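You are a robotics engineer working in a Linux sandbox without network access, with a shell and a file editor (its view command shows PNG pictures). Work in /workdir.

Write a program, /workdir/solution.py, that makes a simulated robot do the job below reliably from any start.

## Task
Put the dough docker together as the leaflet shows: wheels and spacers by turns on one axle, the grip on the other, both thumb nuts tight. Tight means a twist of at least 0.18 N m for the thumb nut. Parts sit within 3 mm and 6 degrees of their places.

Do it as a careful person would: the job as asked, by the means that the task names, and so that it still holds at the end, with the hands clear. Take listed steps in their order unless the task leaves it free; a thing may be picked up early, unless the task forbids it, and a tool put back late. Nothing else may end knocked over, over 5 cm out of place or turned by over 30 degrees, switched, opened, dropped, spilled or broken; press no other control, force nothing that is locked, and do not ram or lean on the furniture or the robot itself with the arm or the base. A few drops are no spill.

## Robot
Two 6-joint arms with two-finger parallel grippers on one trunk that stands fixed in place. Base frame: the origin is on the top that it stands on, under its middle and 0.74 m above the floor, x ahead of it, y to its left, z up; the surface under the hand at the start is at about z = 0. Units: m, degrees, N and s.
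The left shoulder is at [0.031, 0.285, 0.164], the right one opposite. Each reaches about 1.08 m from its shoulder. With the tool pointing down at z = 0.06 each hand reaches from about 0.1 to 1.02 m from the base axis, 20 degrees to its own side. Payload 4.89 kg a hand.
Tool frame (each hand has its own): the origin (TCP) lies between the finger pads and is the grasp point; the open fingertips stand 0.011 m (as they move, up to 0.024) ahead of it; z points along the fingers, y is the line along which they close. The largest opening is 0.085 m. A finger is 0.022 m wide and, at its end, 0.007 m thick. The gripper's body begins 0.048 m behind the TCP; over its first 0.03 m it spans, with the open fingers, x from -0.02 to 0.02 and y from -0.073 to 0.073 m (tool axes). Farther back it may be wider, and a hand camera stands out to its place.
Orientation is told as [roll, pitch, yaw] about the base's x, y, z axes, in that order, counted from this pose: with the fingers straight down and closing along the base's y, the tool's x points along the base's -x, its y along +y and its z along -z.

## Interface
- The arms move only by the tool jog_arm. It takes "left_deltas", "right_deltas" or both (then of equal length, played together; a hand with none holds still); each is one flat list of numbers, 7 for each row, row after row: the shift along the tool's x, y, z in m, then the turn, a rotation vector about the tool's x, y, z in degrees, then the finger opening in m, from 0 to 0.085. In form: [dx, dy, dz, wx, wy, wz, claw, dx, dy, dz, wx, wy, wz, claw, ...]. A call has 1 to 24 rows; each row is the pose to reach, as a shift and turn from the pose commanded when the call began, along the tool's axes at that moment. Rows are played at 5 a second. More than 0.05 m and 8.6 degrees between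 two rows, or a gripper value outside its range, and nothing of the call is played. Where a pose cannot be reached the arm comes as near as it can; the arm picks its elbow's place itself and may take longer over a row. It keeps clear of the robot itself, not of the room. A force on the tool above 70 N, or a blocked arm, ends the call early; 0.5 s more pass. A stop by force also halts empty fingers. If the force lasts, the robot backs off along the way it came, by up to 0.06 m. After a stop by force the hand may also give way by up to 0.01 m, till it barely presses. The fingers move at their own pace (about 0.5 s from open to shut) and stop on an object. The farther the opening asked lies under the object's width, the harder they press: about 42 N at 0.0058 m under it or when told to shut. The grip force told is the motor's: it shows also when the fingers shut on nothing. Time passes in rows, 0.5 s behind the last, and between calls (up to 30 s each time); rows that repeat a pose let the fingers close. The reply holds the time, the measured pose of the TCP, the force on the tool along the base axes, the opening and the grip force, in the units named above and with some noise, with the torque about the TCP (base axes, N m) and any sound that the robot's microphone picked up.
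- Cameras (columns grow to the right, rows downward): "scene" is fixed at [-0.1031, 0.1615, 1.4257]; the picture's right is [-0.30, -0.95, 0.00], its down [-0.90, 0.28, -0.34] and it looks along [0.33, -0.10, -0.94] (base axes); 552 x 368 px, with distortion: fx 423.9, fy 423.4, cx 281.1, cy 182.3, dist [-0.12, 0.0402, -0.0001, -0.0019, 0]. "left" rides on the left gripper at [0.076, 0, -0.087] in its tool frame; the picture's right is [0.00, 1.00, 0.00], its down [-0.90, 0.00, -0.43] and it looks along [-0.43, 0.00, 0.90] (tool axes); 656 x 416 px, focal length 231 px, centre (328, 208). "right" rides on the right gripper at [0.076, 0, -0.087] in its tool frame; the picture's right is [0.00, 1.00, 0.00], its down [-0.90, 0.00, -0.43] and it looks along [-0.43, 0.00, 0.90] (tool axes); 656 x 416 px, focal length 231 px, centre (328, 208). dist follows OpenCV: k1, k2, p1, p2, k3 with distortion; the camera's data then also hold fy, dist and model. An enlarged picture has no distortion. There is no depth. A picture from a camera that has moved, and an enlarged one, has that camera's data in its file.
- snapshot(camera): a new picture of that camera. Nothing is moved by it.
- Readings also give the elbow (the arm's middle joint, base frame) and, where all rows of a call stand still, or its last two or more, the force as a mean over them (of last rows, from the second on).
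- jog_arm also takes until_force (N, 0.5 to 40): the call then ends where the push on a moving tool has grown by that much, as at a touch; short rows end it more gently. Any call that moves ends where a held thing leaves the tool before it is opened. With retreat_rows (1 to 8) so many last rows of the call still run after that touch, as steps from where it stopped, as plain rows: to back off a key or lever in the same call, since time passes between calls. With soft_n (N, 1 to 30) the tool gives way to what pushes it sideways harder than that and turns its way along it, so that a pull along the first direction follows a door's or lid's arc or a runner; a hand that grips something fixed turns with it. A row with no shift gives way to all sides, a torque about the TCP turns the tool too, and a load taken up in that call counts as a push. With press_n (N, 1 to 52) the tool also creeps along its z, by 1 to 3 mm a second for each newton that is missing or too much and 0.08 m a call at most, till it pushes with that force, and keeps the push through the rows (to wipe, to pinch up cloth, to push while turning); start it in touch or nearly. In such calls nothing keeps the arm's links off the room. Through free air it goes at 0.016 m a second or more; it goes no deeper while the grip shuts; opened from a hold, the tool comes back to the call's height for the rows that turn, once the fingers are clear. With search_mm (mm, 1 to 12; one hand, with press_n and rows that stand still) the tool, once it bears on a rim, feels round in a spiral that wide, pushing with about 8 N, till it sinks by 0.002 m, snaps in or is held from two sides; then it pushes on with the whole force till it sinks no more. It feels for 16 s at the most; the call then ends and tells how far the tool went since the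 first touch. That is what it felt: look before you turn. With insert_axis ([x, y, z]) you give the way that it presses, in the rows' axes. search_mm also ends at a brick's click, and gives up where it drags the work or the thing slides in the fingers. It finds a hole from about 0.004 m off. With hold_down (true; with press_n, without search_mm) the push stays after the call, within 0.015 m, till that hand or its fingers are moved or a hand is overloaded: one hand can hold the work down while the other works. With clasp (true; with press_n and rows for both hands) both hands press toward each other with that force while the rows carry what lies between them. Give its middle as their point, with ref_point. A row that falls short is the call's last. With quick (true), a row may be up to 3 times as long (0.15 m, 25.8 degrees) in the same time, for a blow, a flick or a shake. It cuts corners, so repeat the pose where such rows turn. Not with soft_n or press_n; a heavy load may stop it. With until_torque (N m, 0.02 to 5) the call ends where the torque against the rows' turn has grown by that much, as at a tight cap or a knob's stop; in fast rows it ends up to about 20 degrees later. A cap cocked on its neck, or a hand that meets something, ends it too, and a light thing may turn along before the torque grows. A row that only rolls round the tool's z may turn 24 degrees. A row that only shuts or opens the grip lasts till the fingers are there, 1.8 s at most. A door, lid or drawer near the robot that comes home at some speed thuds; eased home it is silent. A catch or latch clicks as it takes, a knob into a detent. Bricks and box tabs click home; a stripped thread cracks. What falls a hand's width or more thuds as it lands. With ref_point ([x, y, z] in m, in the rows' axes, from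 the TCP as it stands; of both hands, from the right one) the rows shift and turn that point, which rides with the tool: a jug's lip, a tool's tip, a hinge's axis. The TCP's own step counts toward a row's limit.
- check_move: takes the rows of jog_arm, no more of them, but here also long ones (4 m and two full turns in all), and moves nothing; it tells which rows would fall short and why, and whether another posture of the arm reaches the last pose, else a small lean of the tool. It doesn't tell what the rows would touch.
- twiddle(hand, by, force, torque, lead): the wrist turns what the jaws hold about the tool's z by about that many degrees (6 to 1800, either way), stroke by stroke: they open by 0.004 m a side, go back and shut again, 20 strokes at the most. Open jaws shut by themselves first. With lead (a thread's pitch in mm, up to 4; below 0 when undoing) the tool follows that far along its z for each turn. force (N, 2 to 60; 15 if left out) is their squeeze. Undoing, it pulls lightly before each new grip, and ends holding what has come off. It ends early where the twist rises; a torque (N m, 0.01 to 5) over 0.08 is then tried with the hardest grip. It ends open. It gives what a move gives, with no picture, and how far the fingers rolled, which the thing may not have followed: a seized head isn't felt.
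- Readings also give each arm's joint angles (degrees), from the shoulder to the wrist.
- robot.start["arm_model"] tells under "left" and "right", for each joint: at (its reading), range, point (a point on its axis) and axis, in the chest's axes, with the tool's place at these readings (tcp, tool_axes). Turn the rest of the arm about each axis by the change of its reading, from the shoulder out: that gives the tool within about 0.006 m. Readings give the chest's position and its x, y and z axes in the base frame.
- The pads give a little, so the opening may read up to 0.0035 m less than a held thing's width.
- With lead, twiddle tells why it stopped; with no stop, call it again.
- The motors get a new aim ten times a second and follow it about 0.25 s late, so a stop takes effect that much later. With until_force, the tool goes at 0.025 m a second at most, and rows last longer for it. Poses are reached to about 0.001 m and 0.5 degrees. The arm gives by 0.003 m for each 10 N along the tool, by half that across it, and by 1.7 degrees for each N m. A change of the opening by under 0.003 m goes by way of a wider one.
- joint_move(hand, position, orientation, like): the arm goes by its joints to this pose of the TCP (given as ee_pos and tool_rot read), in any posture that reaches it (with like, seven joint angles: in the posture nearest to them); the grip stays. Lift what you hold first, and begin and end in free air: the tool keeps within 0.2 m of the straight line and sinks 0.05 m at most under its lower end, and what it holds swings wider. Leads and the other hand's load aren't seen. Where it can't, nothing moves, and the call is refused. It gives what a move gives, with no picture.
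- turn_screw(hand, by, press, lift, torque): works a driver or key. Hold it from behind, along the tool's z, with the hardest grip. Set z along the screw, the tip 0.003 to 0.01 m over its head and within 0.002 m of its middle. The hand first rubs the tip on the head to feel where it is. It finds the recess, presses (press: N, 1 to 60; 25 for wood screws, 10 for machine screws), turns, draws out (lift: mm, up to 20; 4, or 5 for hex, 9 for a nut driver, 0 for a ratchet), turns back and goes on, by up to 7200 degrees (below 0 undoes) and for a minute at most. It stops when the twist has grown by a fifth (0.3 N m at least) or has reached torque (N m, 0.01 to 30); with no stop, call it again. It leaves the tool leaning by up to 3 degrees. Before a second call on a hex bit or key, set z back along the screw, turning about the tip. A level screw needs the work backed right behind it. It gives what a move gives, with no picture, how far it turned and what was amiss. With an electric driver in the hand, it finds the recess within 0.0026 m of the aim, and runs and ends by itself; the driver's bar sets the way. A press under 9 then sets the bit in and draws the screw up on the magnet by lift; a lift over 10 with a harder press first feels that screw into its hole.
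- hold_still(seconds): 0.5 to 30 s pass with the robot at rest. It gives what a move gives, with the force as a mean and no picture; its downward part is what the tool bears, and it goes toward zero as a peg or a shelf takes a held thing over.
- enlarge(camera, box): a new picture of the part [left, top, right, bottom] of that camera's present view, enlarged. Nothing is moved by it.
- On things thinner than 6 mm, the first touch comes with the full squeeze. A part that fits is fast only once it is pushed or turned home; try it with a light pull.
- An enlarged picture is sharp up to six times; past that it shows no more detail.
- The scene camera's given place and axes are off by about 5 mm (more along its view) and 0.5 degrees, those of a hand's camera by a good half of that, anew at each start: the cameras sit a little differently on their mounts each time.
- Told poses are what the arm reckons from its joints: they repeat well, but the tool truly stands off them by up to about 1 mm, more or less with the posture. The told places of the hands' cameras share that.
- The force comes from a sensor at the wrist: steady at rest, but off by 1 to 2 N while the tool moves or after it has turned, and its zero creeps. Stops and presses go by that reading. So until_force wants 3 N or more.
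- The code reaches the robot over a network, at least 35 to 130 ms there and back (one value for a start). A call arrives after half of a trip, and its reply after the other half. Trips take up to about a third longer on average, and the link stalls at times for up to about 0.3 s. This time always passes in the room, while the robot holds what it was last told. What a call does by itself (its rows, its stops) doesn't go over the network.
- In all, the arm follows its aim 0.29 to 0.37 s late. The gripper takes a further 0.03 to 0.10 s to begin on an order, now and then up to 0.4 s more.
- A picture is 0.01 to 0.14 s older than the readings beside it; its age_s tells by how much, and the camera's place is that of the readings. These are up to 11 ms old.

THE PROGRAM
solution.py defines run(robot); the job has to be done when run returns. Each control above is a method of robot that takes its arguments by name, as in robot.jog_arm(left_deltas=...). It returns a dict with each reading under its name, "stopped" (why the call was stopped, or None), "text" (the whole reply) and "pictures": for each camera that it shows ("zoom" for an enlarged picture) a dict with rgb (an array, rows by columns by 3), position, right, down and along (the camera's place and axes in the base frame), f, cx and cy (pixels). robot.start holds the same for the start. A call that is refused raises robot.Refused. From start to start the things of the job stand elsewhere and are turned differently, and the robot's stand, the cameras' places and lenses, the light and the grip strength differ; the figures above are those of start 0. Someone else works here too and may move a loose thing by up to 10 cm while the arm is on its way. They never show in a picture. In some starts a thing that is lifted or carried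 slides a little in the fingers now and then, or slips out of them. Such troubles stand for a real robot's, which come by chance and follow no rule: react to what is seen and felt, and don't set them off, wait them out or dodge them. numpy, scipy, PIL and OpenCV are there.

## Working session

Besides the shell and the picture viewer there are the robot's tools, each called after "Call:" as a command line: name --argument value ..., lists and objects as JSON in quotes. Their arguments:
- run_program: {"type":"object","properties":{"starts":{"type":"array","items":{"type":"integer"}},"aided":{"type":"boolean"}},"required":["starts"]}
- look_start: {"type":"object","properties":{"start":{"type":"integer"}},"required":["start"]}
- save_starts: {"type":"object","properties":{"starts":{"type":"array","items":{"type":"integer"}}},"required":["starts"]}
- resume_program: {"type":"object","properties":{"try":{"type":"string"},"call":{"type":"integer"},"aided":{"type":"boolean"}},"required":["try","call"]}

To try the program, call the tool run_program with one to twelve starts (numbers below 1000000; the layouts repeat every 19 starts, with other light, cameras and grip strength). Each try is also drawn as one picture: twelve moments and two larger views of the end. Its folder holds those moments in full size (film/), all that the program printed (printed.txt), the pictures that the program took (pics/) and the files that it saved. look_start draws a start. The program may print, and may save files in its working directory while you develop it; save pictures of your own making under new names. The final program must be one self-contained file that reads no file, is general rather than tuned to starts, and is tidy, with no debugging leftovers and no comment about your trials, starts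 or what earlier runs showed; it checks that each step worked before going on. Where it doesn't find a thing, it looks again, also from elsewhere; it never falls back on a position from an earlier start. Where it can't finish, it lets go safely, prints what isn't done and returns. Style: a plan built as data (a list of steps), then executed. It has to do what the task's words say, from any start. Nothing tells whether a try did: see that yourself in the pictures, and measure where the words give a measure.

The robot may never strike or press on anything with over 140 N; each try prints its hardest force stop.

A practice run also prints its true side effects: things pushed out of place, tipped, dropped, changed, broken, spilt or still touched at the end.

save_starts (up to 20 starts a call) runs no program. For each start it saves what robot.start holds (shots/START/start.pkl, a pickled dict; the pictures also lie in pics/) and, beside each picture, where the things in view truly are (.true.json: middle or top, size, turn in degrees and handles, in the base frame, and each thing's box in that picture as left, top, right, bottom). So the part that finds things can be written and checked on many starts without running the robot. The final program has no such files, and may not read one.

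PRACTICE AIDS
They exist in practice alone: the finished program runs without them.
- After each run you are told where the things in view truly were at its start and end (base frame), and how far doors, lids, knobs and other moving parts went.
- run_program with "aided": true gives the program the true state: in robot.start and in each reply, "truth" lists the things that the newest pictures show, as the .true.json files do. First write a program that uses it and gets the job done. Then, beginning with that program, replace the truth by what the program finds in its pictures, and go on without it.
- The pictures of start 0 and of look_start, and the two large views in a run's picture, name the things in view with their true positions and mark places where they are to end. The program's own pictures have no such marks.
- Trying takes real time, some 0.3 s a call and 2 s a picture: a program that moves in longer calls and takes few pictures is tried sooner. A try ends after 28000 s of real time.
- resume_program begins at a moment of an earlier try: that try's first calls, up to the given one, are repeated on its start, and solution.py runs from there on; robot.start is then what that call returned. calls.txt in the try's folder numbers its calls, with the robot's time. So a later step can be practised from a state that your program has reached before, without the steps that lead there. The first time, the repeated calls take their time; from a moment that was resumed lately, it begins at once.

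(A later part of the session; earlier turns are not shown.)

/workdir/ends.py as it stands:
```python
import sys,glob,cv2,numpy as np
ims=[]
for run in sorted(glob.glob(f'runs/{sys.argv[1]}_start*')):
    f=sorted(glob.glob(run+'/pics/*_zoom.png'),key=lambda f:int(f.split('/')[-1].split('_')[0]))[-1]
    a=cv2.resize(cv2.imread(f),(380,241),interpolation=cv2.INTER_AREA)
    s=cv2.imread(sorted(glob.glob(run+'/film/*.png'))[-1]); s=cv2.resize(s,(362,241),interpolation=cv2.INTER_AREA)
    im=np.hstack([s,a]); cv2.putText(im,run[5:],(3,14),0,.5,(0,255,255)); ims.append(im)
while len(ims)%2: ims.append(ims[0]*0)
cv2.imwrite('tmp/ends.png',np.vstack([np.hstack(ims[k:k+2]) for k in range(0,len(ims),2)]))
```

Call:
run_program --starts '[188,187,186,173,174,175,176]'

```text
start 188: the program ran to its end; ended at 811 s after 534 calls; force stops 0; side effects: none; picture: runs/041_start188/film.png
truly, at the start (base frame, m): docker frame middle [0.233, 0.113, 0.063], turned -5.0 degrees; spiked wheel middle [0.272, 0.4, 0.02], turned -89.0 degrees; spacer middle [0.283, -0.044, 0.019], turned -40.0 degrees; spiked wheel middle [0.338, 0.239, 0.015], turned 15.0 degrees; spacer middle [0.251, -0.095, 0.019], turned -92.0 degrees; spiked wheel middle [0.436, 0.389, 0.02], turned -131.0 degrees; spacer middle [0.289, -0.186, 0.019], turned -106.0 degrees; spiked wheel middle [0.425, 0.195, 0.008], turned -176.0 degrees; wooden grip middle [0.363, -0.143, 0.064], turned -91.0 degrees; side plate middle [0.422, -0.088, 0.027], turned -92.0 degrees; thumb nut middle [0.443, 0.043, 0.008], turned -37.0 degrees; thumb nut middle [0.355, -0.079, 0.02], turned 113.0 degrees; dough docker leaflet middle [0.6, 0.151, 0.133], turned -89.0 degrees; drying board middle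 [0.336, -0.1, 0.019], turned -92.0 degrees; drying board middle [0.348, 0.353, 0.006], turned -89.0 degrees; rack foot middle [0.645, 0.55, 0.013], turned -90.0 degrees
truly, at the end (base frame, m): docker frame middle [0.231, 0.114, 0.063], turned -7.0 degrees; spiked wheel middle [0.183, 0.12, 0.071], turned -66.0 degrees; spiked wheel middle [0.183, 0.12, 0.1], turned 24.0 degrees; spiked wheel middle [0.183, 0.12, 0.042], turned -126.0 degrees; spiked wheel middle [0.183, 0.12, 0.013], turned 112.0 degrees; wooden grip middle [0.278, 0.109, 0.057], turned -5.0 degrees; side plate middle [0.231, 0.114, 0.112], turned -7.0 degrees; thumb nut middle [0.183, 0.12, 0.122], turned 29.0 degrees; thumb nut middle [0.278, 0.109, 0.122], turned -122.0 degrees; drying board middle [0.348, 0.353, 0.006], turned -89.0 degrees; rack foot middle [0.645, 0.55, 0.013], turned -90.0 degrees; dough docker leaflet middle [0.6, 0.151, 0.133], turned -89.0 degrees
done, slide on: wheel, wheel axle, 5 mm up
done, slide on: spacer, wheel axle, 21 mm up
done, slide on: wheel, wheel axle, 34 mm up
done, slide on: spacer, wheel axle, 50 mm up
done, slide on: wheel, wheel axle, 63 mm up
done, slide on: spacer, wheel axle, 79 mm up
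done, slide on: wheel, wheel axle, 92 mm up
done, slide on: grip, grip axle, 5 mm up
done, slide on: side plate, axles, 109 mm up
done, screw on: nut, wheel axle, 114 mm up
done, screw on: nut, grip axle, 114 mm up

start 187: the program ran to its end; ended at 873 s after 581 calls; force stops 0; side effects: none; picture: runs/041_start187/film.png
truly, at the start (base frame, m): docker frame middle [0.377, 0.113, 0.063], turned 1.0 degrees; spiked wheel middle [0.244, 0.392, 0.02], turned -75.0 degrees; spacer middle [0.231, -0.011, 0.019], turned -176.0 degrees; spiked wheel middle [0.205, 0.223, 0.008], turned 73.0 degrees; spacer middle [0.254, -0.057, 0.019], turned -97.0 degrees; spiked wheel middle [0.342, 0.392, 0.02], turned -50.0 degrees; spacer middle [0.226, -0.149, 0.019], turned 92.0 degrees; spiked wheel middle [0.35, 0.268, 0.02], turned -75.0 degrees; wooden grip middle [0.433, -0.243, 0.014], turned -2.0 degrees; side plate middle [0.424, -0.065, 0.027], turned -97.0 degrees; thumb nut middle [0.313, 0.032, 0.02], turned -153.0 degrees; thumb nut middle [0.366, -0.061, 0.02], turned -105.0 degrees; dough docker leaflet middle [0.606, 0.122, 0.133], turned -89.0 degrees; drying board middle [0.338, -0.069, 0.019], turned -97.0 degrees; rack foot middle [0.645, 0.55, 0.013], turned -90.0 degrees; drying board middle [0.338, 0.34, 0.006], turned -72.0 degrees
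truly, at the end (base frame, m): docker frame middle [0.383, 0.116, 0.063], turned -4.0 degrees; spiked wheel middle [0.336, 0.119, 0.042], turned -33.0 degrees; spiked wheel middle [0.336, 0.119, 0.071], turned 120.0 degrees; spacer middle [0.336, 0.119, 0.085], turned -8.0 degrees; spiked wheel middle [0.336, 0.119, 0.013], turned -35.0 degrees; spiked wheel middle [0.336, 0.119, 0.1], turned -105.0 degrees; wooden grip middle [0.432, 0.113, 0.057], turned -25.0 degrees; side plate middle [0.383, 0.116, 0.112], turned -4.0 degrees; thumb nut middle [0.431, 0.113, 0.122], turned -170.0 degrees; thumb nut middle [0.336, 0.119, 0.122], turned -122.0 degrees; drying board middle [0.338, 0.34, 0.006], turned -72.0 degrees; rack foot middle [0.645, 0.55, 0.013], turned -90.0 degrees
done, slide on: wheel, wheel axle, 5 mm up
done, slide on: spacer, wheel axle, 21 mm up
done, slide on: wheel, wheel axle, 34 mm up
done, slide on: spacer, wheel axle, 50 mm up
done, slide on: wheel, wheel axle, 63 mm up
done, slide on: spacer, wheel axle, 79 mm up
done, slide on: wheel, wheel axle, 92 mm up
done, slide on: grip, grip axle, 5 mm up
done, slide on: side plate, axles, 109 mm up
done, screw on: nut, wheel axle, 114 mm up
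done, screw on: nut, grip axle, 114 mm up

start 186: the program ran to its end; ended at 784 s after 520 calls; force stops 0; side effects: none; picture: runs/041_start186/film.png
truly, at the start (base frame, m): docker frame middle [0.28, 0.126, 0.063], turned 167.0 degrees; spiked wheel middle [0.224, 0.382, 0.02], turned 25.0 degrees; spacer middle [0.266, 0.029, 0.007], turned -95.0 degrees; spiked wheel middle [0.249, 0.235, 0.02], turned 111.0 degrees; spacer middle [0.225, -0.101, 0.019], turned 180.0 degrees; spiked wheel middle [0.388, 0.323, 0.02], turned -94.0 degrees; spacer middle [0.236, -0.217, 0.019], turned 37.0 degrees; spiked wheel middle [0.393, 0.237, 0.02], turned -86.0 degrees; wooden grip middle [0.291, -0.225, 0.064], turned -140.0 degrees; side plate middle [0.386, -0.137, 0.027], turned -95.0 degrees; thumb nut middle [0.35, 0.014, 0.008], turned -137.0 degrees; thumb nut middle [0.281, -0.075, 0.02], turned -65.0 degrees; dough docker leaflet middle [0.552, 0.094, 0.133], turned -89.0 degrees; drying board middle [0.305, 0.29, 0.006], turned -90.0 degrees; rack foot middle [0.595, 0.5, 0.013], turned -90.0 degrees; drying board middle [0.3, -0.145, 0.019], turned -95.0 degrees
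truly, at the end (base frame, m): docker frame middle [0.28, 0.124, 0.063], turned 164.0 degrees; spiked wheel middle [0.326, 0.111, 0.1], turned 105.0 degrees; spacer middle [0.326, 0.111, 0.056], turned -78.0 degrees; spiked wheel middle [0.326, 0.111, 0.071], turned 134.0 degrees; spacer middle [0.326, 0.111, 0.085], turned -121.0 degrees; spiked wheel middle [0.326, 0.111, 0.042], turned -30.0 degrees; spacer middle [0.326, 0.111, 0.027], turned 89.0 degrees; spiked wheel middle [0.326, 0.111, 0.013], turned -63.0 degrees; wooden grip middle [0.234, 0.137, 0.057], turned -179.0 degrees; side plate middle [0.28, 0.124, 0.112], turned 164.0 degrees; thumb nut middle [0.326, 0.111, 0.122], turned -87.0 degrees; thumb nut middle [0.234, 0.138, 0.122], turned 32.0 degrees; drying board middle [0.305, 0.29, 0.006], turned -90.0 degrees; rack foot middle [0.595, 0.5, 0.013], turned -90.0 degrees; drying board middle [0.3, -0.145, 0.019], turned -95.0 degrees
done, slide on: wheel, wheel axle, 5 mm up
done, slide on: spacer, wheel axle, 21 mm up
done, slide on: wheel, wheel axle, 34 mm up
done, slide on: spacer, wheel axle, 50 mm up
done, slide on: wheel, wheel axle, 63 mm up
done, slide on: spacer, wheel axle, 79 mm up
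done, slide on: wheel, wheel axle, 92 mm up
done, slide on: grip, grip axle, 5 mm up
done, slide on: side plate, axles, 109 mm up
done, screw on: nut, wheel axle, 114 mm up
done, screw on: nut, grip axle, 114 mm up

start 173: the program ran to its end; ended at 814 s after 540 calls; force stops 0; side effects: none; picture: runs/041_start173/film.png
truly, at the start (base frame, m): docker frame middle [0.095, 0.123, 0.063], turned -94.0 degrees; spiked wheel middle [0.168, 0.346, 0.015], turned 127.0 degrees; spacer middle [0.279, 0.111, 0.007], turned 73.0 degrees; spiked wheel middle [0.23, 0.242, 0.02], turned -79.0 degrees; spacer middle [0.255, -0.173, 0.019], turned -20.0 degrees; spiked wheel middle [0.348, 0.421, 0.008], turned -135.0 degrees; spacer middle [0.242, -0.239, 0.019], turned -1.0 degrees; spiked wheel middle [0.326, 0.219, 0.02], turned -9.0 degrees; wooden grip middle [0.393, -0.236, 0.064], turned 135.0 degrees; side plate middle [0.394, -0.134, 0.027], turned -91.0 degrees; thumb nut middle [0.355, 0.005, 0.008], turned 9.0 degrees; thumb nut middle [0.304, -0.156, 0.02], turned 94.0 degrees; dough docker leaflet middle [0.557, 0.106, 0.133], turned -92.0 degrees; drying board middle [0.309, -0.147, 0.019], turned -91.0 degrees; rack foot middle [0.595, 0.5, 0.013], turned -90.0 degrees; drying board middle [0.305, 0.29, 0.006], turned -90.0 degrees
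truly, at the end (base frame, m): docker frame middle [0.094, 0.123, 0.063], turned -98.0 degrees; spiked wheel middle [0.101, 0.171, 0.1], turned 142.0 degrees; spiked wheel middle [0.101, 0.171, 0.042], turned -96.0 degrees; spiked wheel middle [0.101, 0.171, 0.071], turned -172.0 degrees; spiked wheel middle [0.101, 0.171, 0.013], turned -53.0 degrees; wooden grip middle [0.088, 0.076, 0.057], turned 145.0 degrees; side plate middle [0.094, 0.123, 0.112], turned -98.0 degrees; thumb nut middle [0.101, 0.171, 0.122], turned 7.0 degrees; thumb nut middle [0.088, 0.076, 0.122], turned 119.0 degrees; drying board middle [0.305, 0.29, 0.006], turned -90.0 degrees; rack foot middle [0.595, 0.5, 0.013], turned -90.0 degrees; drying board middle [0.311, -0.146, 0.019], turned -91.0 degrees
done, slide on: wheel, wheel axle, 5 mm up
done, slide on: spacer, wheel axle, 21 mm up
done, slide on: wheel, wheel axle, 34 mm up
done, slide on: spacer, wheel axle, 50 mm up
done, slide on: wheel, wheel axle, 63 mm up
done, slide on: spacer, wheel axle, 79 mm up
done, slide on: wheel, wheel axle, 92 mm up
done, slide on: grip, grip axle, 5 mm up
done, slide on: side plate, axles, 109 mm up
done, screw on: nut, wheel axle, 114 mm up
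done, screw on: nut, grip axle, 114 mm up

start 174: the program ran to its end; ended at 772 s after 525 calls; force stops 0; side effects: none; picture: runs/041_start174/film.png
truly, at the start (base frame, m): docker frame middle [0.249, -0.041, 0.063], turned 8.0 degrees; spiked wheel middle [0.279, 0.14, 0.02], turned -69.0 degrees; spacer middle [0.237, -0.15, 0.019], turned 87.0 degrees; spiked wheel middle [0.309, 0.04, 0.008], turned -17.0 degrees; spacer middle [0.276, -0.21, 0.019], turned 159.0 degrees; spiked wheel middle [0.391, 0.2, 0.02], turned 131.0 degrees; spacer middle [0.259, -0.322, 0.019], turned -139.0 degrees; spiked wheel middle [0.432, 0.074, 0.008], turned -61.0 degrees; wooden grip middle [0.44, -0.308, 0.064], turned 124.0 degrees; side plate middle [0.42, -0.209, 0.027], turned -88.0 degrees; thumb nut middle [0.352, -0.129, 0.02], turned -130.0 degrees; thumb nut middle [0.337, -0.209, 0.02], turned -50.0 degrees; dough docker leaflet middle [0.608, -0.019, 0.133], turned -89.0 degrees; drying board middle [0.336, -0.226, 0.019], turned -88.0 degrees; drying board middle [0.356, 0.203, 0.006], turned -89.0 degrees
truly, at the end (base frame, m): docker frame middle [0.25, -0.037, 0.063], turned 3.0 degrees; spiked wheel middle [0.202, -0.04, 0.1], turned -22.0 degrees; spiked wheel middle [0.202, -0.04, 0.013], turned 3.0 degrees; spiked wheel middle [0.202, -0.04, 0.071], turned 66.0 degrees; spiked wheel middle [0.202, -0.04, 0.042], turned -42.0 degrees; wooden grip middle [0.298, -0.035, 0.057], turned 104.0 degrees; side plate middle [0.251, -0.037, 0.112], turned 3.0 degrees; thumb nut middle [0.202, -0.04, 0.122], turned -45.0 degrees; thumb nut middle [0.298, -0.034, 0.122], turned 58.0 degrees; drying board middle [0.336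, -0.227, 0.019], turned -88.0 degrees; drying board middle [0.356, 0.203, 0.006], turned -89.0 degrees; rack foot middle [0.645, 0.4, 0.013], turned -90.0 degrees
done, slide on: wheel, wheel axle, 5 mm up
done, slide on: spacer, wheel axle, 21 mm up
done, slide on: wheel, wheel axle, 34 mm up
done, slide on: spacer, wheel axle, 50 mm up
done, slide on: wheel, wheel axle, 63 mm up
done, slide on: spacer, wheel axle, 79 mm up
done, slide on: wheel, wheel axle, 92 mm up
done, slide on: grip, grip axle, 5 mm up
done, slide on: side plate, axles, 109 mm up
done, screw on: nut, wheel axle, 114 mm up
done, screw on: nut, grip axle, 114 mm up

start 175: the program ran to its end; ended at 843 s after 586 calls; force stops 0; side effects: none; picture: runs/041_start175/film.png
truly, at the start (base frame, m): docker frame middle [0.445, 0.036, 0.063], turned 95.0 degrees; spiked wheel middle [0.206, 0.348, 0.016], turned 10.0 degrees; spacer middle [0.348, -0.02, 0.007], turned -19.0 degrees; spacer middle [0.277, -0.246, 0.019], turned 9.0 degrees; spiked wheel middle [0.399, 0.234, 0.02], turned 135.0 degrees; wooden grip middle [0.357, -0.223, 0.064], turned -89.0 degrees; side plate middle [0.441, -0.152, 0.027], turned -89.0 degrees; thumb nut middle [0.297, -0.09, 0.02], turned -6.0 degrees; thumb nut middle [0.35, -0.127, 0.02], turned -114.0 degrees; rack foot middle [0.645, 0.45, 0.013], turned -90.0 degrees; dough docker leaflet middle [0.607, 0.023, 0.133], turned -88.0 degrees; drying board middle [0.345, 0.26, 0.006], turned -88.0 degrees; drying board middle [0.356, -0.168, 0.019], turned -89.0 degrees
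truly, at the end (base frame, m): docker frame middle [0.448, 0.039, 0.063], turned 94.0 degrees; spiked wheel middle [0.452, -0.009, 0.1], turned 81.0 degrees; spacer middle [0.452, -0.009, 0.056], turned -12.0 degrees; spiked wheel middle [0.451, -0.009, 0.013], turned -132.0 degrees; spacer middle [0.452, -0.009, 0.085], turned -105.0 degrees; spiked wheel middle [0.452, -0.009, 0.071], turned 111.0 degrees; spacer middle [0.452, -0.009, 0.027], turned -6.0 degrees; spiked wheel middle [0.452, -0.009, 0.042], turned 112.0 degrees; wooden grip middle [0.445, 0.087, 0.057], turned -113.0 degrees; side plate middle [0.449, 0.039, 0.112], turned 94.0 degrees; thumb nut middle [0.452, -0.009, 0.122], turned 10.0 degrees; thumb nut middle [0.445, 0.087, 0.122], turned -99.0 degrees; drying board middle [0.345, 0.26, 0.006], turned -88.0 degrees; rack foot middle [0.645, 0.45, 0.013], turned -90.0 degrees; drying board middle [0.356, -0.168, 0.019], turned -89.0 degrees
done, slide on: wheel, wheel axle, 5 mm up
done, slide on: spacer, wheel axle, 21 mm up
done, slide on: wheel, wheel axle, 34 mm up
done, slide on: spacer, wheel axle, 50 mm up
done, slide on: wheel, wheel axle, 63 mm up
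slide on: spacer, wheel axle, 79 mm up: the right hand did not arrive: stopped in row 11 (right hand): the held thing left the tool; the commanded pose is now the measured one
done, slide on: spacer, wheel axle, 79 mm up
done, slide on: wheel, wheel axle, 92 mm up
done, slide on: grip, grip axle, 5 mm up
done, slide on: side plate, axles, 109 mm up
done, screw on: nut, wheel axle, 114 mm up
done, screw on: nut, grip axle, 114 mm up

start 176: the program ran to its end; ended at 758 s after 508 calls; force stops 0; side effects: none; picture: runs/041_start176/film.png
truly, at the start (base frame, m): docker frame middle [0.316, 0.039, 0.063], turned -66.0 degrees; spiked wheel middle [0.096, 0.259, 0.008], turned 12.0 degrees; spacer middle [0.165, 0.023, 0.007], turned 85.0 degrees; spiked wheel middle [0.18, 0.192, 0.02], turned -79.0 degrees; spacer middle [0.128, -0.091, 0.018], turned -3.0 degrees; spiked wheel middle [0.276, 0.327, 0.02], turned 62.0 degrees; spacer middle [0.093, -0.226, 0.007], turned -162.0 degrees; spiked wheel middle [0.321, 0.204, 0.02], turned -72.0 degrees; wooden grip middle [0.199, -0.255, 0.064], turned -11.0 degrees; side plate middle [0.333, -0.176, 0.027], turned -92.0 degrees; thumb nut middle [0.214, -0.057, 0.008], turned 26.0 degrees; thumb nut middle [0.202, -0.187, 0.02], turned -77.0 degrees; dough docker leaflet middle [0.497, 0.021, 0.133], turned -90.0 degrees; drying board middle [0.248, -0.188, 0.019], turned -92.0 degrees
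truly, at the end (base frame, m): docker frame middle [0.313, 0.036, 0.063], turned -69.0 degrees; spiked wheel middle [0.295, 0.081, 0.1], turned 51.0 degrees; spiked wheel middle [0.295, 0.081, 0.071], turned -53.0 degrees; spiked wheel middle [0.295, 0.081, 0.042], turned 67.0 degrees; spacer middle [0.295, 0.081, 0.085], turned 177.0 degrees; spiked wheel middle [0.295, 0.081, 0.013], turned -84.0 degrees; wooden grip middle [0.33, -0.008, 0.057], turned -52.0 degrees; side plate middle [0.313, 0.036, 0.112], turned -68.0 degrees; thumb nut middle [0.33, -0.008, 0.122], turned 63.0 degrees; thumb nut middle [0.295, 0.081, 0.122], turned 62.0 degrees; rack foot middle [0.545, 0.45, 0.013], turned -90.0 degrees; drying board middle [0.255, 0.24, 0.006], turned -90.0 degrees; drying board middle [0.248, -0.188, 0.019], turned -92.0 degrees
done, slide on: wheel, wheel axle, 5 mm up
done, slide on: spacer, wheel axle, 21 mm up
done, slide on: wheel, wheel axle, 34 mm up
done, slide on: spacer, wheel axle, 50 mm up
done, slide on: wheel, wheel axle, 63 mm up
done, slide on: spacer, wheel axle, 79 mm up
done, slide on: wheel, wheel axle, 92 mm up
done, slide on: grip, grip axle, 5 mm up
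done, slide on: side plate, axles, 109 mm up
done, screw on: nut, wheel axle, 114 mm up
done, screw on: nut, grip axle, 114 mm up
```

```bash
cd /workdir && python3 ends.py 041
```

```text
(no output)
```

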